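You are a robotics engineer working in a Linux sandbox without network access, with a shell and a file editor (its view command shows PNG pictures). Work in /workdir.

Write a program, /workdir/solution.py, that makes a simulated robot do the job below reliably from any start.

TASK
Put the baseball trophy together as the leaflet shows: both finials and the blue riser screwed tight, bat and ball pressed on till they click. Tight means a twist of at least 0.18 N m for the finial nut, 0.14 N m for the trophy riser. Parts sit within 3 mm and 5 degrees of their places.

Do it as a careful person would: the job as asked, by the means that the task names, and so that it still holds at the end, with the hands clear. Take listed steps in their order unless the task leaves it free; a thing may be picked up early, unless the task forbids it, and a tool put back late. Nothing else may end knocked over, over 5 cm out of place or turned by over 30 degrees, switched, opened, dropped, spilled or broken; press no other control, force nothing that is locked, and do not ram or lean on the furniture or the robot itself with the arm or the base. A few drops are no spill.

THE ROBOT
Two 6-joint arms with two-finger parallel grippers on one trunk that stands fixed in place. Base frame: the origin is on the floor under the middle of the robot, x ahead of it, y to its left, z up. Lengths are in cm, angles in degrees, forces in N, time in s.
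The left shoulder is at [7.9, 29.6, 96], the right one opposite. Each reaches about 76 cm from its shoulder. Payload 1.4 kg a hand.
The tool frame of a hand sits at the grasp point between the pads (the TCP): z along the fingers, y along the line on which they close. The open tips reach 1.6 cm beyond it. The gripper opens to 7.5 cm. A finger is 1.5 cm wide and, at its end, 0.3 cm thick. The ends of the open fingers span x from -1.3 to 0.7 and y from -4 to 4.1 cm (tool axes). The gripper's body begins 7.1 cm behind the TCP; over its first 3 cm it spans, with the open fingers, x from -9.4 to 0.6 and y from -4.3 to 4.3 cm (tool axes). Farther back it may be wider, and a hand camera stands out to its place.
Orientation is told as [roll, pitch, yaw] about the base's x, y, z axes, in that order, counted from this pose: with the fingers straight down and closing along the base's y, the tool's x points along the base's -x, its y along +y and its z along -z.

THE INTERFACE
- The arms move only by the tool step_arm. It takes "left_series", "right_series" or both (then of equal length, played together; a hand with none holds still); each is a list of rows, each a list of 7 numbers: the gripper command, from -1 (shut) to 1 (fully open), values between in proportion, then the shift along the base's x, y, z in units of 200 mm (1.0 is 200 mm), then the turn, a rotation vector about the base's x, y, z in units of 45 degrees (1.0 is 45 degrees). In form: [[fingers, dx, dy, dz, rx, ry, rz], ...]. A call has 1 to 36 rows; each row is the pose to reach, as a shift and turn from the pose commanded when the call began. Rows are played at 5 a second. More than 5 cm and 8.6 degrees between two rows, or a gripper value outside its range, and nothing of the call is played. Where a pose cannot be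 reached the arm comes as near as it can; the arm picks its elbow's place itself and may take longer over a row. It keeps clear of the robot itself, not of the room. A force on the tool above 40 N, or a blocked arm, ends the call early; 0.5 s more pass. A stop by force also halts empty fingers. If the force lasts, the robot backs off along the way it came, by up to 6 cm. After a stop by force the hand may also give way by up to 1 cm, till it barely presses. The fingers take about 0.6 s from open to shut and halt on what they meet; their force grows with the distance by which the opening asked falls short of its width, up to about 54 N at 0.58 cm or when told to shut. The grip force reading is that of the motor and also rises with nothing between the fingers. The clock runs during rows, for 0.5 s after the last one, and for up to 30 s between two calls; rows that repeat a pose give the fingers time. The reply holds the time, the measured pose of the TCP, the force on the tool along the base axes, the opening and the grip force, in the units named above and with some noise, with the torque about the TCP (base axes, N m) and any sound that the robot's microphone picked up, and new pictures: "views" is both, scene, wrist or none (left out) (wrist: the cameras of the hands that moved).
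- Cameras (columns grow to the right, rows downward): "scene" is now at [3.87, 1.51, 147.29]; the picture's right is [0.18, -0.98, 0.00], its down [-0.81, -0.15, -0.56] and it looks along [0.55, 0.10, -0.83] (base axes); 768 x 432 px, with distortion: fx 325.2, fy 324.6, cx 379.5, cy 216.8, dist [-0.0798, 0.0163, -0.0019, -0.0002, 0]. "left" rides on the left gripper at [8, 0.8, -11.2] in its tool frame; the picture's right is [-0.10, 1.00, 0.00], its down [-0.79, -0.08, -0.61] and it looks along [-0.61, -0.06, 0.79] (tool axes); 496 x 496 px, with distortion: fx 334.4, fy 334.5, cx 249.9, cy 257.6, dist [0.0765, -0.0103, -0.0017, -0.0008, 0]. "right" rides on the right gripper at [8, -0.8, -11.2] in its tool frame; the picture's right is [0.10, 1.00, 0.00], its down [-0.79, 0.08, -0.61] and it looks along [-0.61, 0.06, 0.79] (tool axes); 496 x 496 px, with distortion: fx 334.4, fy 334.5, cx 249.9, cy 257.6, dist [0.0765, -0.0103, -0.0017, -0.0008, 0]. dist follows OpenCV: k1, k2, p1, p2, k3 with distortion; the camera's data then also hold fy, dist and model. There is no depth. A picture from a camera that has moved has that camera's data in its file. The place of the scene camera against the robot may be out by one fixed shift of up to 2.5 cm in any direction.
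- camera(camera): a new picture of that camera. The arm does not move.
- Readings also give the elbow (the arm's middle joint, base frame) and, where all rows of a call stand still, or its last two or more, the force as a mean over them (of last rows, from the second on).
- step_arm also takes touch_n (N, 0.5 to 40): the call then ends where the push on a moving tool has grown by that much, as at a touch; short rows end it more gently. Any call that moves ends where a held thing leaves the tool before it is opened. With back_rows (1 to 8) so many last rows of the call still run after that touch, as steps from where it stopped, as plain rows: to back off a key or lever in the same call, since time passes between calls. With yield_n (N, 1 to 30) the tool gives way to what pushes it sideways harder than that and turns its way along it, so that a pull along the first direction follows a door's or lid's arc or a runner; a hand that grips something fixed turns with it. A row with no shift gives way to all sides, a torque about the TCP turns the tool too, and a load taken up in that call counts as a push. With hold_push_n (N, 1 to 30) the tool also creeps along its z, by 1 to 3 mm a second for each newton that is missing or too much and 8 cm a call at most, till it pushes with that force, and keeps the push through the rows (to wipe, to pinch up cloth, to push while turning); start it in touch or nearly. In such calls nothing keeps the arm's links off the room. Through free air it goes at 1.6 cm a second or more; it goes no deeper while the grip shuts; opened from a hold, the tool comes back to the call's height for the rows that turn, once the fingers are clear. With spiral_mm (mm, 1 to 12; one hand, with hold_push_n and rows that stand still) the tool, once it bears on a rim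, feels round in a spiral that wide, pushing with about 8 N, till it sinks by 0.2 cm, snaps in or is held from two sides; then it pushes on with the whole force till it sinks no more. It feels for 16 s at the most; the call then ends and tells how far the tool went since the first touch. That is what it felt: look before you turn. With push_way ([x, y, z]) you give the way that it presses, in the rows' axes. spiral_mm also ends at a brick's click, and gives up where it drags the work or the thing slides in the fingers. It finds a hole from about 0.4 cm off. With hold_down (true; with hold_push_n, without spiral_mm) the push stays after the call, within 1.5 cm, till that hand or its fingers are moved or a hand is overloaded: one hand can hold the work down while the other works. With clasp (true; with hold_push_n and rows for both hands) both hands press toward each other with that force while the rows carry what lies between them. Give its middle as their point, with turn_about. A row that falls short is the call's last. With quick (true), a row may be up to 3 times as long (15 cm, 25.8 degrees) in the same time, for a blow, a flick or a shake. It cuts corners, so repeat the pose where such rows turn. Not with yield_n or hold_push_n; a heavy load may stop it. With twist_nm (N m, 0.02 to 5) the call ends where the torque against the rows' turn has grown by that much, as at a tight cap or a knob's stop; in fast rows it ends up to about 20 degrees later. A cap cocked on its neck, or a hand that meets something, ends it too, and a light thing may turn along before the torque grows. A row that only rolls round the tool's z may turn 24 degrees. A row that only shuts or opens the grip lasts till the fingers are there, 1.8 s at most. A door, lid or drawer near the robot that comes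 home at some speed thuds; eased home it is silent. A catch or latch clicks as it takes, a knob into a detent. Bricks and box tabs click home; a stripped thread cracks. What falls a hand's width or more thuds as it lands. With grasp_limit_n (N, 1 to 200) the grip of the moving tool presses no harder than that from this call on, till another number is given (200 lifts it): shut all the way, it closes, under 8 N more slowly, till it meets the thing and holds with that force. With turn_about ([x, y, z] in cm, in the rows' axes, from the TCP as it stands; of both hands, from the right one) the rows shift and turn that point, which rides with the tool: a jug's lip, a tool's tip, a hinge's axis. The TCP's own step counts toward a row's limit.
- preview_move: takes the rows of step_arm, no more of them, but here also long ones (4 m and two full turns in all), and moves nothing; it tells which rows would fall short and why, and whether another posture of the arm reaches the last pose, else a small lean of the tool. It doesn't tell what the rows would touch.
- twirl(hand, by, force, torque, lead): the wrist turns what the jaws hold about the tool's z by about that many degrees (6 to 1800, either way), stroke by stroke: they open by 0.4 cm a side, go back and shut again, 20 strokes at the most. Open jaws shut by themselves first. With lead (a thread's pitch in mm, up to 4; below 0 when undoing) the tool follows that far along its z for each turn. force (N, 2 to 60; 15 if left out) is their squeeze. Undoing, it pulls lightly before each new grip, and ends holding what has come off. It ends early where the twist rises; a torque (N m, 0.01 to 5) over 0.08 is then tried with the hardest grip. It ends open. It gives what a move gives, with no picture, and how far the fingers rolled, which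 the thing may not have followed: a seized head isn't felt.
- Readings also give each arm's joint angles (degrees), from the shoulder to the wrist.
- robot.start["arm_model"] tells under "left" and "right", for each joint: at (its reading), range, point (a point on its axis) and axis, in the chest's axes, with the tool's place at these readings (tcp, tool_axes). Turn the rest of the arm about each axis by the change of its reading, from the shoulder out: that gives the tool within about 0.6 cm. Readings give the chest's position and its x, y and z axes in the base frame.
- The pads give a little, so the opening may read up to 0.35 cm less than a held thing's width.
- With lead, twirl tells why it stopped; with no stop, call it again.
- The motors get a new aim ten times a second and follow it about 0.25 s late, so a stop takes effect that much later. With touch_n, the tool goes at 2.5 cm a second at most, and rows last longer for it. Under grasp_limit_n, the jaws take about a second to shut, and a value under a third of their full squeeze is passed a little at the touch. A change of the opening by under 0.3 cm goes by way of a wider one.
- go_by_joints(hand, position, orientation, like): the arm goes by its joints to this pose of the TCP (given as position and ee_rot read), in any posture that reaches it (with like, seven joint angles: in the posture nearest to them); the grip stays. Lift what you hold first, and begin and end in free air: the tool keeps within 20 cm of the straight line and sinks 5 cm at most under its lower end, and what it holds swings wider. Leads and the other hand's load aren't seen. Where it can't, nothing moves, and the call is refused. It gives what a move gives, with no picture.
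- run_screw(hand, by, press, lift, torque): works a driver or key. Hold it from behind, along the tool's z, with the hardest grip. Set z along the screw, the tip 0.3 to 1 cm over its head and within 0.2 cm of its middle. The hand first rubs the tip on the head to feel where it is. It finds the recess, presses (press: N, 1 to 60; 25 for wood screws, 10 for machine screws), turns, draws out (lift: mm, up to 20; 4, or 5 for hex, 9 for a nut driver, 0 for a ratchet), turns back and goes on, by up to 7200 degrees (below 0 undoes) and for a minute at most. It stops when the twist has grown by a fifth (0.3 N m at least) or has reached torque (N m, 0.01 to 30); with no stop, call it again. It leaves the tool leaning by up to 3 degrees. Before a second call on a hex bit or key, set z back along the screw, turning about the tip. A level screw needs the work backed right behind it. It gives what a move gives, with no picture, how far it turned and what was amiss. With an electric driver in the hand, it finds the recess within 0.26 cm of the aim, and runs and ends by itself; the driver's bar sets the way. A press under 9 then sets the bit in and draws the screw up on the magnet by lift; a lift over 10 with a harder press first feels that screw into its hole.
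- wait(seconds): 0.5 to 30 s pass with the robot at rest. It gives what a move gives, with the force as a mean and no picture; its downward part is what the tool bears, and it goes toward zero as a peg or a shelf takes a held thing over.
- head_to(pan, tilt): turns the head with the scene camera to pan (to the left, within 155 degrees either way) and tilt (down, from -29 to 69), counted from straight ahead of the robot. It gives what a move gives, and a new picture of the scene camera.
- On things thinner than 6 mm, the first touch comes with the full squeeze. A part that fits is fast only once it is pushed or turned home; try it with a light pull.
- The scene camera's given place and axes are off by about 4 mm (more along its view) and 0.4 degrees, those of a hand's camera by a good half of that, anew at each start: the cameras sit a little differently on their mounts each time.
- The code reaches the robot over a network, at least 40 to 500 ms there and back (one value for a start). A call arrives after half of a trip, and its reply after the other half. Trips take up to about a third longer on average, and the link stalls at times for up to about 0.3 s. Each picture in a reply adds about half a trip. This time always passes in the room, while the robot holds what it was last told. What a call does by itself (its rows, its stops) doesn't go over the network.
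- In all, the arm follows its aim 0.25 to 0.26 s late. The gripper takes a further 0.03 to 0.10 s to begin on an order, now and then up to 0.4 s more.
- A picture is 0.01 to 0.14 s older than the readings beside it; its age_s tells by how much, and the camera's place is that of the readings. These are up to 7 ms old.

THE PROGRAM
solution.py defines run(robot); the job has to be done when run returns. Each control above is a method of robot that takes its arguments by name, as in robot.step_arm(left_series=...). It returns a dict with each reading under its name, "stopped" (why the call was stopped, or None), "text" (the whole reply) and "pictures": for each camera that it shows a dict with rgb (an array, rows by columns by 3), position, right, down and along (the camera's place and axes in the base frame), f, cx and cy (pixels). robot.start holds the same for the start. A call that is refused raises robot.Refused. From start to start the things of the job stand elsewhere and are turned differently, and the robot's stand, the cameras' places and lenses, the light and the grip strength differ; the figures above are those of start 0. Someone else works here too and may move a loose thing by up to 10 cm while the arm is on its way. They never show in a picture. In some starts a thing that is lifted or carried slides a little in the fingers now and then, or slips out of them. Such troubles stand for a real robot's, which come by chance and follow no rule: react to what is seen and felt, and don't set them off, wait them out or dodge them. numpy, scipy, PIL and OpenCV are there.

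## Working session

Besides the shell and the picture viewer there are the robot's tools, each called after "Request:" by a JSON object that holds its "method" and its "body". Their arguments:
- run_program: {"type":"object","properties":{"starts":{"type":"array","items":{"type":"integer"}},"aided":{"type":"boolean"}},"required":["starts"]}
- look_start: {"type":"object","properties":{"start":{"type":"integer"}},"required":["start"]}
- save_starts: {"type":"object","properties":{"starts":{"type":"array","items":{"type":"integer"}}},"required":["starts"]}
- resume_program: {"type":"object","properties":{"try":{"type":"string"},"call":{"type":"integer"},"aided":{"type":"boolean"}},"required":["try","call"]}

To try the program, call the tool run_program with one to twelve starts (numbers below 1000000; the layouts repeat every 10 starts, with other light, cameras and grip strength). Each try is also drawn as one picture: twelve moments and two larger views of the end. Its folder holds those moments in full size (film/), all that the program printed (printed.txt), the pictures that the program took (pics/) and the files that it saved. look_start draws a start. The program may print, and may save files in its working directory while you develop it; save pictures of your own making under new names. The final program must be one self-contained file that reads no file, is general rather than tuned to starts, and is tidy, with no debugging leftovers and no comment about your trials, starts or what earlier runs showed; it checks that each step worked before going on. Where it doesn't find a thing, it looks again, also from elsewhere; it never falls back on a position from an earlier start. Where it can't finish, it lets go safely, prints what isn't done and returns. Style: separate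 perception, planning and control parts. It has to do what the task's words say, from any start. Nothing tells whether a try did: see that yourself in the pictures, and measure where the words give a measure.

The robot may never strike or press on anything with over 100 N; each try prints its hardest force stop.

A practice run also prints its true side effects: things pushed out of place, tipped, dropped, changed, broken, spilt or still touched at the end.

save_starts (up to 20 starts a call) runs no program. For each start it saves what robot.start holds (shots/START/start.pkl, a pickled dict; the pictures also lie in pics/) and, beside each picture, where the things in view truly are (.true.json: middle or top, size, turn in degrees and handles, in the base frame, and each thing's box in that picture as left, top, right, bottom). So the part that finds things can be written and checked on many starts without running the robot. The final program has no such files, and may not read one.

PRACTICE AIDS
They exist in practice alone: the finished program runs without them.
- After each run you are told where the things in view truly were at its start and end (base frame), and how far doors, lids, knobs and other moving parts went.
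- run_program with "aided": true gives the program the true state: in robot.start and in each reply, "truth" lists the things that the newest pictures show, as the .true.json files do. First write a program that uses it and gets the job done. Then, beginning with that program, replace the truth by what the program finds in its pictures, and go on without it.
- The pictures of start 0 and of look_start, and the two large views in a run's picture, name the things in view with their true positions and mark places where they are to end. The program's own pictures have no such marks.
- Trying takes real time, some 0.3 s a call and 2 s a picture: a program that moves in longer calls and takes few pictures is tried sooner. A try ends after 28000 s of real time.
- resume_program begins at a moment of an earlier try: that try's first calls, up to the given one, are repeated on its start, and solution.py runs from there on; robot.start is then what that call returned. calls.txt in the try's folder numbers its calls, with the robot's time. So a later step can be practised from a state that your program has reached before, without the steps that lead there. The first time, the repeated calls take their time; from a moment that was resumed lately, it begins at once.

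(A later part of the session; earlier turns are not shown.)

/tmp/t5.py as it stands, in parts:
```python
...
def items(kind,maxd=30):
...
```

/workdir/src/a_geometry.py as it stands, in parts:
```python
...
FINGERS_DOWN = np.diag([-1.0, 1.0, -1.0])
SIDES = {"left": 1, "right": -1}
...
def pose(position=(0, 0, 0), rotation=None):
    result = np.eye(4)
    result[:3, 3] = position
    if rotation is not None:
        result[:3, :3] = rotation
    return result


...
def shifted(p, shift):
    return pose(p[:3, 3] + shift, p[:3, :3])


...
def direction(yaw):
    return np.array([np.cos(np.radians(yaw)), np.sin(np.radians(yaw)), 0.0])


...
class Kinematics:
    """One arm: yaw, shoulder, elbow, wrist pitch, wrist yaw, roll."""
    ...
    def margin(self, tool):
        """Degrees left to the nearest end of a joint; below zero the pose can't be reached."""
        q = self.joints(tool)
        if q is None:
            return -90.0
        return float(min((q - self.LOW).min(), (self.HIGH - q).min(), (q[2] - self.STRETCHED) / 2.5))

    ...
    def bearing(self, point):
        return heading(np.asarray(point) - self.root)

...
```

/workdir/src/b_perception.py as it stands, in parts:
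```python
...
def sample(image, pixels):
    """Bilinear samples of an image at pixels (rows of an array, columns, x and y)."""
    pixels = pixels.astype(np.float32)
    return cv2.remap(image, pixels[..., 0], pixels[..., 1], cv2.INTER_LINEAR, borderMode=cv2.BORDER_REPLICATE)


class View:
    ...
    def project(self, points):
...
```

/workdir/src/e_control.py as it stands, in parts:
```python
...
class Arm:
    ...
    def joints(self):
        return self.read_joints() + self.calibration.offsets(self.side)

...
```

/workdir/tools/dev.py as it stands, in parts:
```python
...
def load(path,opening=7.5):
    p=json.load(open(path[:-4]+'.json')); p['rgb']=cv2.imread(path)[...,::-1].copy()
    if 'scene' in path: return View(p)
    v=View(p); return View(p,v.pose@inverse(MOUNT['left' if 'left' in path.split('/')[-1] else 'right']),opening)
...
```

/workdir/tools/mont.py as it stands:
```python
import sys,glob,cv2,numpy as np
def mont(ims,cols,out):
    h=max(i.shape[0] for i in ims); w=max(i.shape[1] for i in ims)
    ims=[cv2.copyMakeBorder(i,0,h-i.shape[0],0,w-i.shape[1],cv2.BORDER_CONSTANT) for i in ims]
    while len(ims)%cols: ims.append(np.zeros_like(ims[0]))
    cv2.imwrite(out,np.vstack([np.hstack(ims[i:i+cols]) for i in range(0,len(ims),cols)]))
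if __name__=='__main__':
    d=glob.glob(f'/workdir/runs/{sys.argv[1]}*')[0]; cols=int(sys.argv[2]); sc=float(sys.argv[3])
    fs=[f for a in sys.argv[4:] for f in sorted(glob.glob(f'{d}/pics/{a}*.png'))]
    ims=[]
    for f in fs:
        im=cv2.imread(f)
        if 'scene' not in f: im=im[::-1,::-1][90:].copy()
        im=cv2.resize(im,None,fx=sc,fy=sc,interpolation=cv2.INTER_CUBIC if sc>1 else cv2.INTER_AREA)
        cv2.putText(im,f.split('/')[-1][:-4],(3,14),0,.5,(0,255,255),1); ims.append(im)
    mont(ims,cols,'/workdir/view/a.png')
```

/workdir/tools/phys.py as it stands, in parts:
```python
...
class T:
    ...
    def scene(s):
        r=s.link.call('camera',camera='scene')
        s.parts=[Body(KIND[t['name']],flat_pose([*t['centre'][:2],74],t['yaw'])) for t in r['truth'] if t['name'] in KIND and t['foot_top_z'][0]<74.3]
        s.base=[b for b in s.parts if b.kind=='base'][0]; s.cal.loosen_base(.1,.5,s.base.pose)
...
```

Request:
{"method": "run_program", "body": {"starts": [20,21,22,23,24,25,26,27,28,29], "aided": true}}

```text
start 20: the program ran to its end; ended at 78 s after 44 calls; force stops 0; side effects: none; picture: runs/021_start20/film.png
truly, at the start (base frame, cm): trophy base middle [59.4, 12.3, 81.0], turned -102.0 degrees; trophy column middle [45.0, 34.1, 78.0], turned -166.0 degrees; trophy column middle [51.3, 22.0, 78.0], turned 153.0 degrees; marble slab middle [68.0, 34.7, 75.3], turned -88.0 degrees; little bat middle [46.3, 0.9, 77.6], turned 12.0 degrees; finial nut middle [40.2, -5.2, 75.7], turned -127.0 degrees; finial nut middle [45.5, -15.2, 75.7], turned -163.0 degrees; trophy riser middle [70.1, -11.5, 76.2], turned -113.0 degrees; trophy ball middle [41.6, 7.9, 76.9], turned 23.0 degrees
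truly, at the end (base frame, cm): trophy base middle [59.4, 12.3, 81.0], turned -102.0 degrees; trophy column middle [45.0, 34.1, 78.0], turned -166.0 degrees; trophy column middle [51.3, 22.0, 78.0], turned 153.0 degrees; marble slab middle [68.0, 34.7, 75.3], turned -88.0 degrees; little bat middle [46.3, 0.9, 77.6], turned 12.0 degrees; finial nut middle [40.2, -5.2, 75.7], turned -127.0 degrees; finial nut middle [45.5, -15.2, 75.7], turned -163.0 degrees; trophy riser middle [70.1, -11.5, 76.2], turned -113.0 degrees; trophy ball middle [41.6, 7.9, 76.9], turned 23.0 degrees; red tape gun middle [63.9, 61.4, 76.9], turned 7.0 degrees; leaflet middle [88.6, 11.5, 87.3], turned -93.0 degrees
truly, parts that move: brown carton right top flap turns from 90 (shut) to 0 (open) degrees: -0 at the start, -0 to -0 on the way, -0 at the end; brown carton right wall turns from 90 (shut) to 0 (open) degrees: 2 at the start, 2 to 2 on the way, 2 at the end
[-0.13 -0.1   1.04 -0.57 -0.71 -0.2 ] [-0.15 -1.4   0.37  0.43 -0.78  0.04] [ 1.  1.  1. -1.  1.  1.]
[ 0.09  0.06 -0.    0.03  0.31 -0.05] [-0.02  0.71 -1.4   0.98  0.04 -0.1 ] [ 1.  1.  1. -1.  1.  1.]
[-0.24 -0.07 -1.14 -0.33  0.86  0.  ] [-0.02  0.61  1.21 -0.91 -0.16  0.07] [ 1.  1.  1. -1.  1.  1.]
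[ 0.07  0.02  0.71  0.21 -0.67  0.05] [ 0.03 -0.78  0.03  0.05  0.11  0.02] [ 1.  1.  1. -1.  1.  1.]

start 21: the program ran to its end; ended at 71 s after 44 calls; force stops 0; side effects: none; picture: runs/021_start21/film.png
truly, at the start (base frame, cm): trophy base middle [39.2, -11.9, 81.0], turned -135.0 degrees; trophy column middle [46.2, 0.4, 78.0], turned 140.0 degrees; trophy column middle [47.2, 18.9, 78.0], turned 130.0 degrees; marble slab middle [60.0, 13.9, 75.3], turned 43.0 degrees; little bat middle [32.4, 4.5, 77.6], turned -156.0 degrees; finial nut middle [49.4, -16.1, 75.7], turned 46.0 degrees; finial nut middle [55.8, -22.5, 75.7], turned -157.0 degrees; trophy riser middle [40.8, 8.8, 76.2], turned -168.0 degrees; trophy ball middle [61.1, -32.6, 76.9], turned 73.0 degrees
truly, at the end (base frame, cm): trophy base middle [39.2, -11.9, 81.0], turned -135.0 degrees; trophy column middle [46.2, 0.4, 78.0], turned 140.0 degrees; trophy column middle [47.2, 18.9, 78.0], turned 130.0 degrees; marble slab middle [60.0, 13.9, 75.3], turned 43.0 degrees; little bat middle [32.4, 4.5, 77.6], turned -156.0 degrees; finial nut middle [49.4, -16.1, 75.7], turned 46.0 degrees; finial nut middle [55.8, -22.5, 75.7], turned -157.0 degrees; trophy riser middle [40.8, 8.8, 76.2], turned -168.0 degrees; trophy ball middle [61.1, -32.6, 76.9], turned 73.0 degrees; brown carton right bottom flap middle [44.7, 63.5, 74.4], turned to -0.0 degrees (shut 90.0, open 0.0); brown carton back bottom flap middle [44.5, 67.0, 75.1], turned to 0.0 degrees (shut 90.0, open 0.0); leaflet middle [80.0, -7.1, 87.3], turned -88.0 degrees; brown carton right wall middle [53.7, 62.9, 74.4], turned to 2.0 degrees (shut 90.0, open 0.0); brown carton back wall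 middle [53.9, 66.5, 75.1], turned to 178.0 degrees (shut 90.0, open 0.0); brown carton front bottom flap middle [45.4, 82.0, 74.2], turned to 0.0 degrees (shut 90.0, open 0.0)
truly, parts that move: brown carton right bottom flap turns from 90 (shut) to 0 (open) degrees: -0 at the start, -0 to -0 on the way, -0 at the end; brown carton back bottom flap turns from 90 (shut) to 0 (open) degrees: 0 at the start, 0 to 0 on the way, 0 at the end; brown carton right wall turns from 90 (shut) to 0 (open) degrees: 2 at the start, 2 to 2 on the way, 2 at the end; brown carton back wall turns from 90 (shut) to 0 (open) degrees: 178 at the start, 178 to 178 on the way, 178 at the end; brown carton front bottom flap turns from 90 (shut) to 0 (open) degrees: 0 at the start, 0 to 0 on the way, 0 at the end
[-0.02 -0.21  0.87  0.11 -1.15  0.  ] [-0.34 -1.45  1.01 -0.66 -0.47 -0.12] [ 1.  1.  1. -1.  1.  1.]
[-0.09 -0.09  0.03  0.13  0.18  0.05] [-0.15  0.04 -0.2   0.36 -0.17 -0.13] [ 1.  1.  1. -1.  1.  1.]
[-0.02  0.11 -0.34  0.06  0.29 -0.2 ] [ 0.14  0.32  0.09 -0.11  0.17  0.29] [ 1.  1.  1. -1.  1.  1.]
[0.07 0.04 0.07 0.   0.   0.3 ] [ 0.04  0.19 -0.51  0.32 -0.13 -0.23] [ 1.  1.  1. -1.  1.  1.]

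start 22: the program ran to its end; ended at 66 s after 43 calls; force stops 0; side effects: none; picture: runs/021_start22/film.png
truly, at the start (base frame, cm): trophy base middle [46.8, 16.6, 81.0], turned 131.0 degrees; trophy column middle [52.5, -5.7, 78.0], turned 10.0 degrees; trophy column middle [44.6, 38.5, 78.0], turned -49.0 degrees; marble slab middle [61.8, 25.1, 75.3], turned -147.0 degrees; little bat middle [47.6, 32.1, 77.6], turned 96.0 degrees; finial nut middle [63.0, -12.3, 75.7], turned -106.0 degrees; finial nut middle [47.2, 0.1, 75.7], turned -60.0 degrees; trophy riser middle [39.5, -16.0, 76.2], turned -20.0 degrees; trophy ball middle [51.1, -16.3, 76.9], turned -98.0 degrees
truly, at the end (base frame, cm): trophy base middle [46.8, 16.6, 81.0], turned 131.0 degrees; trophy column middle [52.5, -5.7, 78.0], turned 10.0 degrees; trophy column middle [44.6, 38.5, 78.0], turned -49.0 degrees; marble slab middle [61.8, 25.1, 75.3], turned -147.0 degrees; little bat middle [47.6, 32.1, 77.6], turned 96.0 degrees; finial nut middle [63.0, -12.3, 75.7], turned -106.0 degrees; finial nut middle [47.2, 0.1, 75.7], turned -60.0 degrees; trophy riser middle [39.5, -16.0, 76.2], turned -20.0 degrees; trophy ball middle [51.1, -16.3, 76.9], turned -98.0 degrees; red tape gun middle [60.4, 57.8, 76.9], turned 7.0 degrees; leaflet middle [83.6, 5.4, 87.3], turned -98.0 degrees
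truly, parts that move: brown carton right bottom flap turns from 90 (shut) to 0 (open) degrees: -0 at the start, -0 to -0 on the way, -0 at the end; brown carton right wall turns from 90 (shut) to 0 (open) degrees: 2 at the start, 2 to 2 on the way, 2 at the end; brown carton right top flap turns from 90 (shut) to 0 (open) degrees: -0 at the start, -0 to -0 on the way, -0 at the end; brown carton back top flap turns from 90 (shut) to 0 (open) degrees: 0 at the start, 0 to 0 on the way, 0 at the end; brown carton back wall turns from 90 (shut) to 0 (open) degrees: 178 at the start, 178 to 178 on the way, 178 at the end
[-0.25 -0.06  0.54 -0.41 -0.18  0.25] [-0.1  -1.05  0.71  0.24 -0.3   0.35] [ 1.  1.  1. -1.  1.  1.]
[-0.16  0.02  0.06 -0.05  0.3  -0.1 ] [-0.06 -0.13 -0.    0.43 -0.08 -0.14] [ 1.  1.  1. -1.  1.  1.]
[ 0.14  0.07 -0.05  0.02 -0.1   0.1 ] [-0.04  0.37 -0.53  0.06  0.03  0.06] [ 1.  1.  1. -1.  1.  1.]
[-0.03  0.06 -0.23 -0.21  0.17 -0.1 ] [-0.13  0.24  0.02 -0.06 -0.27 -0.11] [ 1.  1.  1. -1.  1.  1.]

start 23: the program ran to its end; ended at 71 s after 44 calls; force stops 0; side effects: none; picture: runs/021_start23/film.png
truly, at the start (base frame, cm): trophy base middle [44.9, 1.7, 81.0], turned -133.0 degrees; trophy column middle [33.2, 1.9, 78.0], turned 74.0 degrees; trophy column middle [50.0, 15.5, 78.0], turned 94.0 degrees; marble slab middle [65.5, 25.9, 75.3], turned -133.0 degrees; little bat middle [48.3, -14.5, 77.6], turned -71.0 degrees; finial nut middle [43.8, -11.5, 75.7], turned -23.0 degrees; finial nut middle [50.9, -19.7, 75.7], turned -153.0 degrees; trophy riser middle [34.4, -15.0, 76.2], turned -138.0 degrees; trophy ball middle [58.2, -22.7, 76.9], turned -81.0 degrees
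truly, at the end (base frame, cm): trophy base middle [44.9, 1.7, 81.0], turned -133.0 degrees; trophy column middle [33.2, 1.9, 78.0], turned 74.0 degrees; trophy column middle [50.0, 15.5, 78.0], turned 94.0 degrees; marble slab middle [65.5, 25.9, 75.3], turned -133.0 degrees; little bat middle [48.3, -14.5, 77.6], turned -71.0 degrees; finial nut middle [43.8, -11.5, 75.7], turned -23.0 degrees; finial nut middle [50.9, -19.7, 75.7], turned -153.0 degrees; trophy riser middle [34.4, -15.0, 76.2], turned -138.0 degrees; trophy ball middle [58.2, -22.7, 76.9], turned -81.0 degrees; brown carton right bottom flap middle [44.7, 70.5, 74.4], turned to -0.0 degrees (shut 90.0, open 0.0); brown carton back bottom flap middle [44.5, 74.1, 75.1], turned to 0.0 degrees (shut 90.0, open 0.0); leaflet middle [80.4, -4.6, 87.3], turned -95.0 degrees; red tape gun middle [56.8, 47.2, 76.9], turned 7.0 degrees; brown carton right wall middle [53.7, 70.0, 74.4], turned to 2.0 degrees (shut 90.0, open 0.0)
truly, parts that move: brown carton right bottom flap turns from 90 (shut) to 0 (open) degrees: -0 at the start, -0 to -0 on the way, -0 at the end; brown carton back bottom flap turns from 90 (shut) to 0 (open) degrees: 0 at the start, 0 to 0 on the way, 0 at the end; brown carton right wall turns from 90 (shut) to 0 (open) degrees: 2 at the start, 2 to 2 on the way, 2 at the end
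[-0.3  -0.04  0.79  0.17 -0.45 -0.15] [-0.18 -1.55  1.13  0.01 -0.24  0.1 ] [ 1.  1.  1. -1.  1.  1.]
[ 0.08  0.14  0.05 -0.19 -0.06  0.3 ] [ 0.2   0.03 -0.14  0.01  0.1  -0.17] [ 1.  1.  1. -1.  1.  1.]
[-0.04 -0.21  0.36  0.   -0.41 -0.15] [-0.25 -0.55  0.31 -0.16 -0.12 -0.04] [ 1.  1.  1. -1.  1.  1.]
[ 0.13 -0.02 -0.25  0.06  0.29 -0.3 ] [ 0.04  0.87 -1.12  0.55  0.17  0.29] [ 1.  1.  1. -1.  1.  1.]

start 24: the simulator could not run this start; take another

start 25: the program ran to its end; ended at 68 s after 44 calls; force stops 0; side effects: none; picture: runs/021_start25/film.png
truly, at the start (base frame, cm): trophy base middle [37.2, -7.6, 81.0], turned -136.0 degrees; trophy column middle [34.2, 4.1, 78.0], turned -110.0 degrees; trophy column middle [50.0, 2.2, 78.0], turned -32.0 degrees; marble slab middle [60.3, 19.0, 75.3], turned 67.0 degrees; little bat middle [44.5, 4.8, 77.6], turned 21.0 degrees; finial nut middle [44.8, -18.3, 75.7], turned 73.0 degrees; finial nut middle [30.3, -22.6, 75.7], turned 17.0 degrees; trophy riser middle [34.0, -37.7, 76.2], turned 45.0 degrees; trophy ball middle [46.2, -28.9, 76.9], turned -175.0 degrees
truly, at the end (base frame, cm): trophy base middle [37.2, -7.6, 81.0], turned -136.0 degrees; trophy column middle [34.2, 4.1, 78.0], turned -110.0 degrees; trophy column middle [50.0, 2.2, 78.0], turned -32.0 degrees; marble slab middle [60.3, 19.0, 75.3], turned 67.0 degrees; little bat middle [44.5, 4.8, 77.6], turned 21.0 degrees; finial nut middle [44.8, -18.3, 75.7], turned 73.0 degrees; finial nut middle [30.3, -22.6, 75.7], turned 17.0 degrees; trophy riser middle [34.0, -37.7, 76.2], turned 45.0 degrees; trophy ball middle [46.2, -28.9, 76.9], turned -175.0 degrees; leaflet middle [75.3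, -13.2, 87.3], turned -89.0 degrees; brown carton right bottom flap middle [41.2, 67.0, 74.4], turned to -0.0 degrees (shut 90.0, open 0.0); brown carton back bottom flap middle [41.0, 70.5, 75.1], turned to 0.0 degrees (shut 90.0, open 0.0); brown carton right wall middle [50.2, 66.5, 74.4], turned to 2.0 degrees (shut 90.0, open 0.0); brown carton back wall middle [50.4, 70.0, 75.1], turned to 178.0 degrees (shut 90.0, open 0.0); red tape gun middle [53.3, 43.7, 76.9], turned 7.0 degrees
truly, parts that move: brown carton back bottom flap turns from 90 (shut) to 0 (open) degrees: 0 at the start, 0 to 0 on the way, 0 at the end; brown carton back wall turns from 90 (shut) to 0 (open) degrees: 178 at the start, 178 to 178 on the way, 178 at the end; brown carton right bottom flap turns from 90 (shut) to 0 (open) degrees: -0 at the start, -0 to -0 on the way, -0 at the end; brown carton right wall turns from 90 (shut) to 0 (open) degrees: 2 at the start, 2 to 2 on the way, 2 at the end
[-0.22  0.02  0.96  0.19 -0.35 -0.15] [-0.1  -1.24  0.15  0.78 -0.2   0.18] [ 1.  1.  1. -1.  1.  1.]
[-0.07 -0.1  -0.17  0.11  0.08  0.25] [-0.17  0.02  0.32 -0.24 -0.28 -0.32] [ 1.  1.  1. -1.  1.  1.]
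[-0.01 -0.01 -0.07  0.08 -0.02 -0.45] [ 0.   -0.    0.16 -0.16  0.15  0.44] [ 1.  1.  1. -1.  1.  1.]
[ 0.08 -0.09  0.18 -0.21 -0.16  0.4 ] [-0.05  0.04 -0.41  0.17 -0.08 -0.48] [ 1.  1.  1. -1.  1.  1.]

start 26: the program ran to its end; ended at 66 s after 43 calls; force stops 0; side effects: none; picture: runs/021_start26/film.png
truly, at the start (base frame, cm): trophy base middle [52.8, 15.0, 81.0], turned -104.0 degrees; trophy column middle [37.6, 7.5, 78.0], turned -30.0 degrees; trophy column middle [44.2, 44.8, 78.0], turned -42.0 degrees; marble slab middle [37.5, 30.7, 75.3], turned 95.0 degrees; little bat middle [42.1, 1.0, 77.6], turned -45.0 degrees; finial nut middle [49.0, -16.0, 75.7], turned 122.0 degrees; finial nut middle [35.0, 13.9, 75.7], turned 81.0 degrees; trophy riser middle [42.6, -7.4, 76.2], turned 150.0 degrees; trophy ball middle [55.0, -19.8, 76.9], turned -46.0 degrees
truly, at the end (base frame, cm): trophy base middle [52.8, 15.0, 81.0], turned -104.0 degrees; trophy column middle [37.6, 7.5, 78.0], turned -30.0 degrees; trophy column middle [44.2, 44.8, 78.0], turned -42.0 degrees; marble slab middle [37.5, 30.7, 75.3], turned 95.0 degrees; little bat middle [42.1, 1.0, 77.6], turned -45.0 degrees; finial nut middle [49.0, -16.0, 75.7], turned 122.0 degrees; finial nut middle [35.0, 13.9, 75.7], turned 81.0 degrees; trophy riser middle [42.6, -7.4, 76.2], turned 150.0 degrees; trophy ball middle [55.0, -19.8, 76.9], turned -46.0 degrees; red tape gun middle [56.8, 61.4, 76.9], turned 7.0 degrees
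[-0.36 -0.02  0.63  0.47 -0.3   0.1 ] [-0.28 -1.47  1.29 -0.02 -0.64 -0.07] [ 1.  1.  1. -1.  1.  1.]
[-0.06  0.02 -0.34 -0.13  0.23 -0.1 ] [ 0.08  0.13  0.47 -0.4   0.24  0.07] [ 1.  1.  1. -1.  1.  1.]
[ 0.07  0.01  0.08 -0.02 -0.1  -0.2 ] [ 0.05  0.08 -0.3   0.12  0.12  0.22] [ 1.  1.  1. -1.  1.  1.]
[-0.29  0.08 -0.15  0.14  0.68  0.1 ] [ 0.02 -0.04  0.19  0.55 -0.04 -0.07] [ 1.  1.  1. -1.  1.  1.]

start 27: the program ran to its end; ended at 70 s after 44 calls; force stops 0; side effects: none; picture: runs/021_start27/film.png
truly, at the start (base frame, cm): trophy base middle [58.9, 4.4, 81.0], turned -99.0 degrees; trophy column middle [40.4, 24.7, 78.0], turned 17.0 degrees; trophy column middle [49.2, 23.0, 78.0], turned 37.0 degrees; marble slab middle [59.3, 25.7, 75.3], turned 128.0 degrees; little bat middle [40.5, -4.0, 77.6], turned 16.0 degrees; finial nut middle [55.5, -17.8, 75.7], turned 155.0 degrees; finial nut middle [45.6, -7.4, 75.7], turned 118.0 degrees; trophy riser middle [44.8, 8.6, 76.2], turned -177.0 degrees; red tape gun middle [63.9, 54.3, 76.9], turned 7.0 degrees
truly, at the end (base frame, cm): trophy base middle [58.9, 4.4, 81.0], turned -99.0 degrees; trophy column middle [40.4, 24.7, 78.0], turned 17.0 degrees; trophy column middle [49.2, 23.0, 78.0], turned 37.0 degrees; marble slab middle [59.3, 25.7, 75.3], turned 128.0 degrees; little bat middle [40.5, -4.0, 77.6], turned 16.0 degrees; finial nut middle [55.5, -17.8, 75.7], turned 155.0 degrees; finial nut middle [45.6, -7.4, 75.7], turned 118.0 degrees; trophy riser middle [44.8, 8.6, 76.2], turned -177.0 degrees; trophy ball middle [66.2, -28.5, 76.9], turned 44.0 degrees
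[ 0.02  0.02  0.87  0.13 -0.23  0.  ] [-0.03 -0.33 -1.32  1.45 -0.16  0.06] [ 1.  1.  1. -1.  1.  1.]
[-0.03 -0.14 -0.35  0.13 -0.23  0.  ] [-0.21 -0.16  1.16 -1.2  -0.26 -0.1 ] [ 1.  1.  1. -1.  1.  1.]
[-0.08  0.19  0.15  0.06  0.29 -0.  ] [ 0.19 -0.01 -0.41  0.73  0.1   0.17] [ 1.  1.  1. -1.  1.  1.]
[ 0.   -0.08 -0.11  0.17 -0.04 -0.1 ] [-0.13  0.08  0.1  -0.18 -0.16  0.06] [ 1.  1.  1. -1.  1.  1.]

start 28: the program ran to its end; ended at 79 s after 44 calls; force stops 0; side effects: none; picture: runs/021_start28/film.png
truly, at the start (base frame, cm): trophy base middle [55.7, 13.1, 81.0], turned -104.0 degrees; trophy column middle [57.6, 30.5, 78.0], turned 20.0 degrees; trophy column middle [52.7, 35.8, 78.0], turned 6.0 degrees; marble slab middle [71.9, 38.5, 75.3], turned -102.0 degrees; little bat middle [42.6, 16.9, 77.6], turned 98.0 degrees; finial nut middle [59.7, -8.0, 75.7], turned 1.0 degrees; trophy riser middle [49.6, -1.5, 76.2], turned 28.0 degrees; trophy ball middle [48.3, -20.7, 76.9], turned 30.0 degrees
truly, at the end (base frame, cm): trophy base middle [55.7, 13.1, 81.0], turned -104.0 degrees; trophy column middle [57.6, 30.5, 78.0], turned 20.0 degrees; trophy column middle [52.7, 35.8, 78.0], turned 6.0 degrees; marble slab middle [71.9, 38.5, 75.3], turned -102.0 degrees; little bat middle [42.6, 16.9, 77.6], turned 98.0 degrees; finial nut middle [59.7, -8.0, 75.7], turned 1.0 degrees; finial nut middle [58.2, -22.6, 75.7], turned 144.0 degrees; trophy riser middle [49.6, -1.5, 76.2], turned 28.0 degrees; trophy ball middle [48.3, -20.7, 76.9], turned 30.0 degrees
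[-0.23  0.07  0.65  0.28 -0.37  0.2 ] [-0.1  -1.25  0.89  0.06 -0.45 -0.09] [ 1.  1.  1. -1.  1.  1.]
[ 0.08  0.04  0.1   0.08 -0.02 -0.15] [ 0.05  0.22 -0.63  0.41  0.03  0.22] [ 1.  1.  1. -1.  1.  1.]
[-0.04 -0.01 -0.4   0.17  0.37  0.25] [-0.07  0.48 -0.09  0.01 -0.23 -0.23] [ 1.  1.  1. -1.  1.  1.]
[-0.12 -0.02 -0.34  0.02  0.51 -0.05] [-0.01  0.35 -0.02  0.17  0.09 -0.01] [ 1.  1.  1. -1.  1.  1.]

start 29: the simulator could not run this start; take another
```

```bash
cd /workdir; cat > /tmp/an.py <<'E'
exec(open('/workdir/tools/dev.py').read())
for d in sorted(glob.glob('/workdir/runs/021*'))[:]:
    try: log=pickle.load(open(d+'/log.pkl','rb'))
    except Exception as e: continue
    print(d)
    rows={}
    for k,tag,C,P,st,ja in log:
        K=Kinematics(k); c=K.joints(C); q=K.joints(P)
        if tag and tag[0].isdigit() and c is not None:
            r,a=tag.split(); rows.setdefault(r,{})[a]=(c-q,q,st)
    for r,v in rows.items():
        if len(v)<5: print(r,'missing');continue
        dd=np.array([1,-1,1,1,-1,1.])
        print(k,r,'q',v['4'][1][1:4].round(),'half',(v['4'][0]-v['-3'][0])/2*dd,'half2',(v['5'][0]-v['-4'][0])/2*dd,'mid',(v['4'][0]+v['-3'][0])/2,'rep',v['2.5'][0]-v['4'][0],any(x[2] for x in v.values()))
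E
python3 /tmp/an.py | cut -c1-250 | head -32
```

```text
/workdir/runs/021_start20
left 30 q [15. 93. 77.] half [0.35 1.33 1.08 0.72 1.19 0.63] half2 [0.38 1.23 1.14 0.71 0.99 0.81] mid [-0.25  0.46 -0.9   0.67 -0.41  0.47] rep [0.03 0.22 0.04 0.01 0.12 0.03] False
left 41 q [43. 63. 80.] half [0.32 1.59 1.09 0.73 1.03 0.89] half2 [0.41 1.77 1.   0.65 0.94 0.87] mid [-0.25  0.64 -1.24  0.8  -0.34  0.49] rep [ 0.18  0.17 -0.43  0.45  0.11 -0.01] False
left 45 q [34. 70. 64.] half [0.35 1.52 1.03 0.86 1.02 0.86] half2 [0.35 1.53 0.96 0.83 1.08 0.66] mid [-0.17  0.49 -1.53  1.13 -0.36  0.51] rep [-0.15  0.27 -0.23  0.34 -0.14  0.12] False
left 52 q [38. 70. 45.] half [0.24 1.48 1.04 1.1  0.99 0.85] half2 [0.43 1.78 0.96 1.1  0.98 0.88] mid [-0.28  0.65 -1.8   1.28 -0.7   0.67] rep [ 0.   -0.44  0.48 -0.45  0.23 -0.11] False
left 59 q [40. 78. 19.] half [0.32 1.66 1.1  1.08 1.   0.78] half2 [0.35 1.85 1.03 1.26 1.19 0.83] mid [-0.11  0.45 -1.65  1.53 -0.44  0.73] rep [-0.14 -0.17 -0.29  0.3  -0.14  0.06] False
/workdir/runs/021_start21
right 30 q [15. 93. 77.] half [0.44 1.1  0.6  0.89 0.89 0.98] half2 [0.47 1.08 0.57 0.97 0.84 0.87] mid [ 0.38 -0.08 -0.2   0.16  0.9   0.83] rep [ 0.07  0.16  0.23 -0.22  0.04 -0.14] False
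right 41 q [44. 63. 80.] half [0.48 1.73 0.95 0.64 0.81 0.88] half2 [0.53 1.45 0.47 0.79 0.87 0.84] mid [ 0.3  -0.05 -0.64  0.36  0.83  0.67] rep [-0.24  0.23  0.03 -0.08  0.01 -0.15] False
right 45 q [34. 70. 64.] half [0.39 1.63 1.09 0.74 0.82 0.86] half2 [0.41 1.6  0.82 0.73 0.89 0.84] mid [ 0.33  0.02 -0.58  0.31  0.97  0.61] rep [ 0.02  0.46 -0.6   0.29 -0.08  0.27] False
right 52 q [39. 70. 46.] half [0.45 1.56 0.96 0.86 0.79 0.98] half2 [0.49 1.58 0.44 1.33 0.82 0.84] mid [ 0.27 -0.03 -0.43 -0.02  0.92  0.8 ] rep [-0.1  -0.05 -0.11  0.32  0.05 -0.22] False
right 59 q [40. 77. 20.] half [0.42 1.76 1.19 0.87 0.7  1.07] half2 [0.42 1.8  0.97 1.08 0.97 0.78] mid [ 0.28  0.02 -0.6   0.1   0.97  0.65] rep [-0.31 -0.2   0.09 -0.16 -0.21 -0.22] False
/workdir/runs/021_start22
left 30 q [15. 93. 77.] half [0.33 1.13 1.02 0.75 0.96 0.49] half2 [0.46 1.23 1.   0.77 0.67 0.53] mid [-0.18  0.16 -0.46  0.25 -0.33  0.08] rep [ 0.02 -0.26  0.23 -0.1   0.01  0.11] False
left 41 q [43. 63. 80.] half [0.36 1.83 1.43 0.51 0.88 0.68] half2 [0.44 1.75 1.13 0.42 0.76 0.66] mid [-0.13  0.14 -0.91  0.48 -0.32 -0.11] rep [ 0.12  0.02  0.2  -0.12  0.16  0.3 ] False
left 45 q [34. 71. 64.] half [0.31 1.56 1.12 0.83 0.98 0.7 ] half2 [0.45 1.82 1.36 0.55 0.87 0.55] mid [-0.12 -0.04 -0.56  0.23 -0.5   0.07] rep [ 0.09 -0.08  0.22 -0.15  0.16  0.06] False
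left 52 q [38. 71. 45.] half [0.35 1.49 0.62 1.29 0.88 0.7 ] half2 [0.5  1.94 1.46 0.72 0.75 0.79] mid [-0.08 -0.03 -0.52  0.23 -0.44 -0.06] rep [-0.18 -0.06  0.44 -0.23 -0.16  0.16] False
left 59 q [40. 78. 20.] half [0.31 1.44 1.02 1.13 0.85 0.77] half2 [0.44 1.72 1.03 1.08 0.75 0.66] mid [-0.21  0.08 -0.39  0.04 -0.62  0.01] rep [ 0.02 -0.25 -0.21  0.51  0.08  0.11] False
/workdir/runs/021_start23
right 30 q [15. 93. 77.] half [0.49 0.92 0.57 0.98 0.74 0.8 ] half2 [0.24 0.96 0.46 1.08 0.84 0.72] mid [-0.16 -0.52  0.28 -0.59 -0.47 -0.9 ] rep [-0.28 -0.32  0.7  -0.29 -0.11 -0.01] False
right 41 q [44. 62. 81.] half [0.37 1.79 1.24 0.57 0.75 1.02] half2 [0.35 1.6  0.74 0.97 0.84 0.82] mid [-0.25 -0.95  1.2  -1.28 -0.51 -1.02] rep [ 0.08  0.29 -0.23  0.35  0.06  0.15] False
right 45 q [34. 70. 65.] half [0.45 1.88 1.61 0.44 0.63 0.94] half2 [0.48 1.78 1.36 0.73 0.69 0.88] mid [-0.04 -0.47  0.46 -1.06 -0.47 -0.97] rep [-0.35 -0.26 -0.08  0.53 -0.08 -0.01] False
right 52 q [38. 70. 45.] half [0.15 1.62 1.19 1.01 0.71 0.75] half2 [0.25 1.9  1.23 0.85 0.81 0.77] mid [-0.36 -0.82  1.28 -1.41 -0.72 -0.97] rep [ 0.18 -0.23  0.13 -0.23  0.01  0.09] False
right 59 q [40. 78. 19.] half [0.29 1.59 1.23 1.13 0.65 0.76] half2 [0.24 1.6  0.68 1.27 0.77 0.64] mid [-0.22 -0.42  0.35 -0.94 -0.68 -0.91] rep [ 0.07 -0.57  0.59 -0.36  0.11  0.1 ] False
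/workdir/runs/021_start25
right 30 q [14. 93. 77.] half [0.51 1.02 0.83 1.13 0.84 0.83] half2 [0.52 1.07 0.84 0.99 0.72 0.8 ] mid [ 0.26 -0.02 -0.11 -0.16  0.73  0.67] rep [-0.05 -0.13  0.01 -0.03  0.24  0.25] False
right 41 q [43. 63. 80.] half [0.4  1.41 0.86 1.03 0.69 0.91] half2 [0.47 1.68 1.14 0.88 0.8  0.78] mid [ 0.17 -0.2  -0.23 -0.1   0.67  0.59] rep [ 0.06 -0.02  0.06 -0.06 -0.02  0.35] False
right 45 q [34. 71. 64.] half [0.4  1.31 0.56 1.4  0.77 0.94] half2 [0.44 1.48 0.8  1.3  0.77 0.93] mid [ 0.3  -0.22 -0.2   0.04  0.81  0.66] rep [-0.17  0.13  0.27 -0.34  0.12  0.28] False
right 52 q [38. 70. 46.] half [0.35 1.44 0.91 1.2  0.83 0.8 ] half2 [0.46 1.62 0.78 1.22 0.71 0.83] mid [ 0.32 -0.19 -0.2  -0.16  0.99  0.69] rep [-0.06 -0.15  0.12 -0.04 -0.12  0.25] False
right 59 q [40. 78. 20.] half [0.38 1.63 0.91 1.4  0.7  1.  ] half2 [0.43 1.88 1.27 1.1  0.76 0.84] mid [ 0.29  0.   -0.68  0.05  0.98  0.53] rep [-0.18 -0.4   0.46 -0.14 -0.2   0.03] False
/workdir/runs/021_start26
right 30 q [15. 93. 77.] half [0.68 1.02 0.36 1.2  0.72 1.09] half2 [0.51 0.88 0.37 1.27 0.96 0.75] mid [ 0.2  -1.59  1.65 -1.82  0.35 -0.43] rep [-0.29 -0.27  0.44 -0.28 -0.08 -0.34] False
```

```bash
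cd /workdir; ls -la --time-style=full-iso runs/ | tail -12; ls -la runs/021_start24 runs/021_start29 2>&1 | head; ps aux | grep -v grep | grep -i python | head; uptime
```

```text
drwxr-xr-x  4 agent agent 4096 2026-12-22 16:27:41.364808683 +0000 019_start5
drwxr-xr-x  4 agent agent 4096 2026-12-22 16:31:19.256798898 +0000 020_start5
drwxr-xr-x  4 agent agent 4096 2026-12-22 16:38:57.204778332 +0000 021_start20
drwxr-xr-x  4 agent agent 4096 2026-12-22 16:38:51.209403176 +0000 021_start21
drwxr-xr-x  4 agent agent 4096 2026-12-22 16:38:21.652779929 +0000 021_start22
drwxr-xr-x  4 agent agent 4096 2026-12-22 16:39:12.700777636 +0000 021_start23
drwxr-xr-x  4 agent agent 4096 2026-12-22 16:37:15.108782917 +0000 021_start24
drwxr-xr-x  4 agent agent 4096 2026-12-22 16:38:20.464779982 +0000 021_start25
drwxr-xr-x  4 agent agent 4096 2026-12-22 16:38:42.512778992 +0000 021_start26
drwxr-xr-x  4 agent agent 4096 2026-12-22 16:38:42.976778971 +0000 021_start27
drwxr-xr-x  4 agent agent 4096 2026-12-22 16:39:24.128777123 +0000 021_start28
drwxr-xr-x  4 agent agent 4096 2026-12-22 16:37:14.456782946 +0000 021_start29
runs/021_start24:
total 64
drwxr-xr-x  4 agent agent  4096 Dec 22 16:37 .
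drwxr-xr-x 32 agent agent  4096 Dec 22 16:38 ..
drwxr-xr-x  2 agent agent  4096 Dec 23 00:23 .link
drwxr-xr-x  2 agent agent  4096 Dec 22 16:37 pics
-rw-r--r--  1 agent agent     0 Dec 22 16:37 printed.txt
-rw-r--r--  1 agent agent 47927 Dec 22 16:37 solution.py

runs/021_start29:
 00:24:34 up 10:13,  0 users,  load average: 1.06, 1.79, 1.92
```

Request:
{"method": "save_starts", "body": {"starts": [24,29]}}

```text
shots/24: start.pkl, pics/000_scene.true.json, pics/000_right.true.json, pics/000_left.true.json
shots/29: start.pkl, pics/000_scene.true.json, pics/000_right.true.json, pics/000_left.true.json
```

```bash
cd /workdir; cat > /tmp/an2.py <<'E'
exec(open('/workdir/tools/dev.py').read())
for s in (24,29):
    d=pickle.load(open(f'/workdir/shots/{s}/start.pkl','rb'))
    for k in SIDES:
        K=Kinematics(k); R=Rotation.from_euler('xyz',d[k+'_ee_rot'],degrees=True).as_matrix()@FINGERS_DOWN
        Q=pose(d[k+'_position'],R); Q[2,3]=max(99,Q[2,3]); m=[]
        for i in range(60): m.append(K.margin(Q)); Q=shifted(Q,-direction(K.bearing(Q[:3,3])))
        print(s,k,d[k+'_position'],'best margin',max(m))
E
timeout 60 python3 /tmp/an2.py; python3 /tmp/an.py | cut -c1-250 | tail -17
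```

```text
24 left [26.14, 46.05, 100.61] best margin 6.416296812910133
24 right [30.17, -14.02, 101.9] best margin 4.01115298411348
29 left [34.05, 20.29, 96.56] best margin 10.530887167985995
29 right [27.24, -45.02, 101.12] best margin 5.497365414867943
right 30 q [15. 93. 77.] half [0.68 1.02 0.36 1.2  0.72 1.09] half2 [0.51 0.88 0.37 1.27 0.96 0.75] mid [ 0.2  -1.59  1.65 -1.82  0.35 -0.43] rep [-0.29 -0.27  0.44 -0.28 -0.08 -0.34] False
right 41 q [43. 64. 79.] half [0.53 1.36 0.15 1.4  0.65 1.02] half2 [ 0.46  1.32 -0.19  1.65  0.8   0.82] mid [ 0.17 -2.09  2.22 -1.98  0.43 -0.49] rep [-0.17  0.03  1.16 -0.9  -0.21 -0.11] False
right 45 q [34. 71. 64.] half [0.52 1.42 0.65 1.16 0.75 0.87] half2 [0.38 1.5  0.48 1.26 0.86 0.68] mid [ 0.14 -2.    2.52 -2.54  0.4  -0.5 ] rep [-0.05 -0.05  0.14 -0.02 -0.23 -0.13] False
right 52 q [38. 70. 45.] half [0.45 1.57 0.61 1.27 0.84 0.89] half2 [0.68 1.47 0.3  1.45 0.56 0.91] mid [ 0.24 -1.82  3.06 -3.06  0.5  -0.35] rep [-0.19 -0.03 -0.01  0.22  0.11 -0.09] False
right 59 q [40. 78. 20.] half [0.45 1.57 0.85 1.25 0.74 0.95] half2 [0.47 1.9  0.82 1.25 0.73 0.97] mid [ 0.16 -1.02  1.96 -2.74  0.31 -0.62] rep [-0.11 -0.62  1.11 -0.75  0.15 -0.03] False
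/workdir/runs/021_start27
right 30 q [15. 92. 77.] half [0.29 1.14 1.15 0.59 0.82 0.74] half2 [0.35 0.96 0.88 0.75 0.8  0.81] mid [ 0.17 -0.55  0.29 -0.43  0.61  0.75] rep [-0.04  0.45 -0.76  0.58  0.04  0.14] False
right 41 q [44. 63. 80.] half [0.14 1.37 0.45 1.13 0.78 0.69] half2 [0.32 1.13 0.04 1.2  0.7  0.98] mid [-0.06 -0.62  0.2  -0.51  0.55  0.63] rep [ 0.26  0.47 -0.11  0.12  0.25  0.03] False
right 45 q [34. 69. 65.] half [0.39 1.37 0.9  0.85 0.77 0.91] half2 [0.44 1.36 0.62 1.06 0.63 0.97] mid [ 0.24 -0.95  0.77 -0.75  0.76  0.8 ] rep [-0.11 -0.12  0.4  -0.29  0.01 -0.15] False
right 52 q [38. 73. 45.] half [0.46 1.59 0.97 1.05 0.58 1.05] half2 [0.37 1.55 0.78 1.26 0.74 0.85] mid [ 0.08 -0.68  0.69 -1.06  0.45  0.57] rep [-0.06  0.13 -0.22  0.26  0.07 -0.09] False
right 59 q [40. 78. 20.] half [0.22 1.4  0.82 1.15 0.66 1.02] half2 [0.4  1.6  0.96 1.11 0.64 0.9 ] mid [ 0.13 -0.35  0.24 -0.56  0.77  0.64] rep [ 0.14  0.18 -0.64  0.5  -0.07  0.02] False
/workdir/runs/021_start28
right 30 q [15. 93. 77.] half [0.34 0.91 0.59 1.08 1.02 0.75] half2 [0.43 1.18 0.76 1.07 0.83 0.95] mid [ 0.4  -0.17 -0.15 -0.    0.97  1.19] rep [-0.09 -0.27  0.26 -0.25  0.13  0.  ] False
right 41 q [43. 63. 80.] half [0.24 1.35 0.25 1.22 0.78 0.94] half2 [0.31 1.67 0.89 1.04 0.96 0.82] mid [ 0.25 -0.54  0.2  -0.41  0.98  1.04] rep [ 0.09  0.35  0.15  0.17 -0.11  0.09] False
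right 45 q [34. 70. 64.] half [0.22 1.51 0.88 1.13 1.09 0.84] half2 [0.36 1.53 0.83 1.13 0.81 0.98] mid [ 0.25 -0.41  0.01 -0.23  1.04  1.22] rep [ 0.08  0.    0.2  -0.13  0.25  0.03] False
right 52 q [38. 72. 45.] half [0.28 1.73 1.12 1.06 0.87 0.88] half2 [0.33 1.52 0.54 1.4  0.94 0.92] mid [ 0.22 -0.39  0.05 -0.3   0.95  1.04] rep [ 0.07  0.3  -0.33  0.28  0.12  0.03] False
right 59 q [40. 78. 20.] half [0.2  1.54 0.77 1.47 0.93 0.72] half2 [0.36 1.83 0.9  1.41 1.04 0.87] mid [ 0.17 -0.18 -0.1  -0.27  1.03  1.09] rep [ 0.03 -0.13  0.12 -0.16  0.    0.02] False
```

```bash
cd /workdir; ls runs/021_start20/pics | head -20; cat > /tmp/c.py <<'E'
exec(open('/workdir/tools/dev.py').read())
fs=[sorted(glob.glob(f'/workdir/runs/021_start{s}/pics/*scene.png'))[-1] for s in (20,21,22,23,26,27,28)]+['/workdir/shots/4/pics/000_scene.png']
ims=[]
for f in fs[::2]+fs[-1:]:
    v=load(f); 
    g=np.stack(np.meshgrid(np.arange(40,70,1.),np.arange(-30,30,1.),[74.]),-1).reshape(1,-1,3); px=v.project(g)
    m=[np.median(sample(a.astype(np.float32),px)) for a in (v.warm,v.yellow,v.light)]
    c=np.dstack([(cv2.GaussianBlur(v.yellow,(0,0),1)-m[1])*400+128,(v.light-m[2])*110+128,(cv2.GaussianBlur(v.warm,(0,0),1)-m[0])*400+128])
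    ims+=[v.rgb[...,::-1].astype(np.uint8),np.clip(c,0,255).astype(np.uint8)]
    print(np.round(m,2))
mont(ims,2,'/workdir/view/a.png')
E
timeout 100 python3 /tmp/c.py
```

```text
000_left.json
000_left.png
000_right.json
000_right.png
000_scene.json
000_scene.png
010_scene.json
010_scene.png
011_scene.json
011_scene.png
012_scene.json
012_scene.png
[ 0.01 -0.02  4.74]
[-0.   -0.03  4.5 ]
[ 0.   -0.01  4.67]
[ 0.01 -0.01  4.74]
[-0.   -0.01  4.6 ]
```

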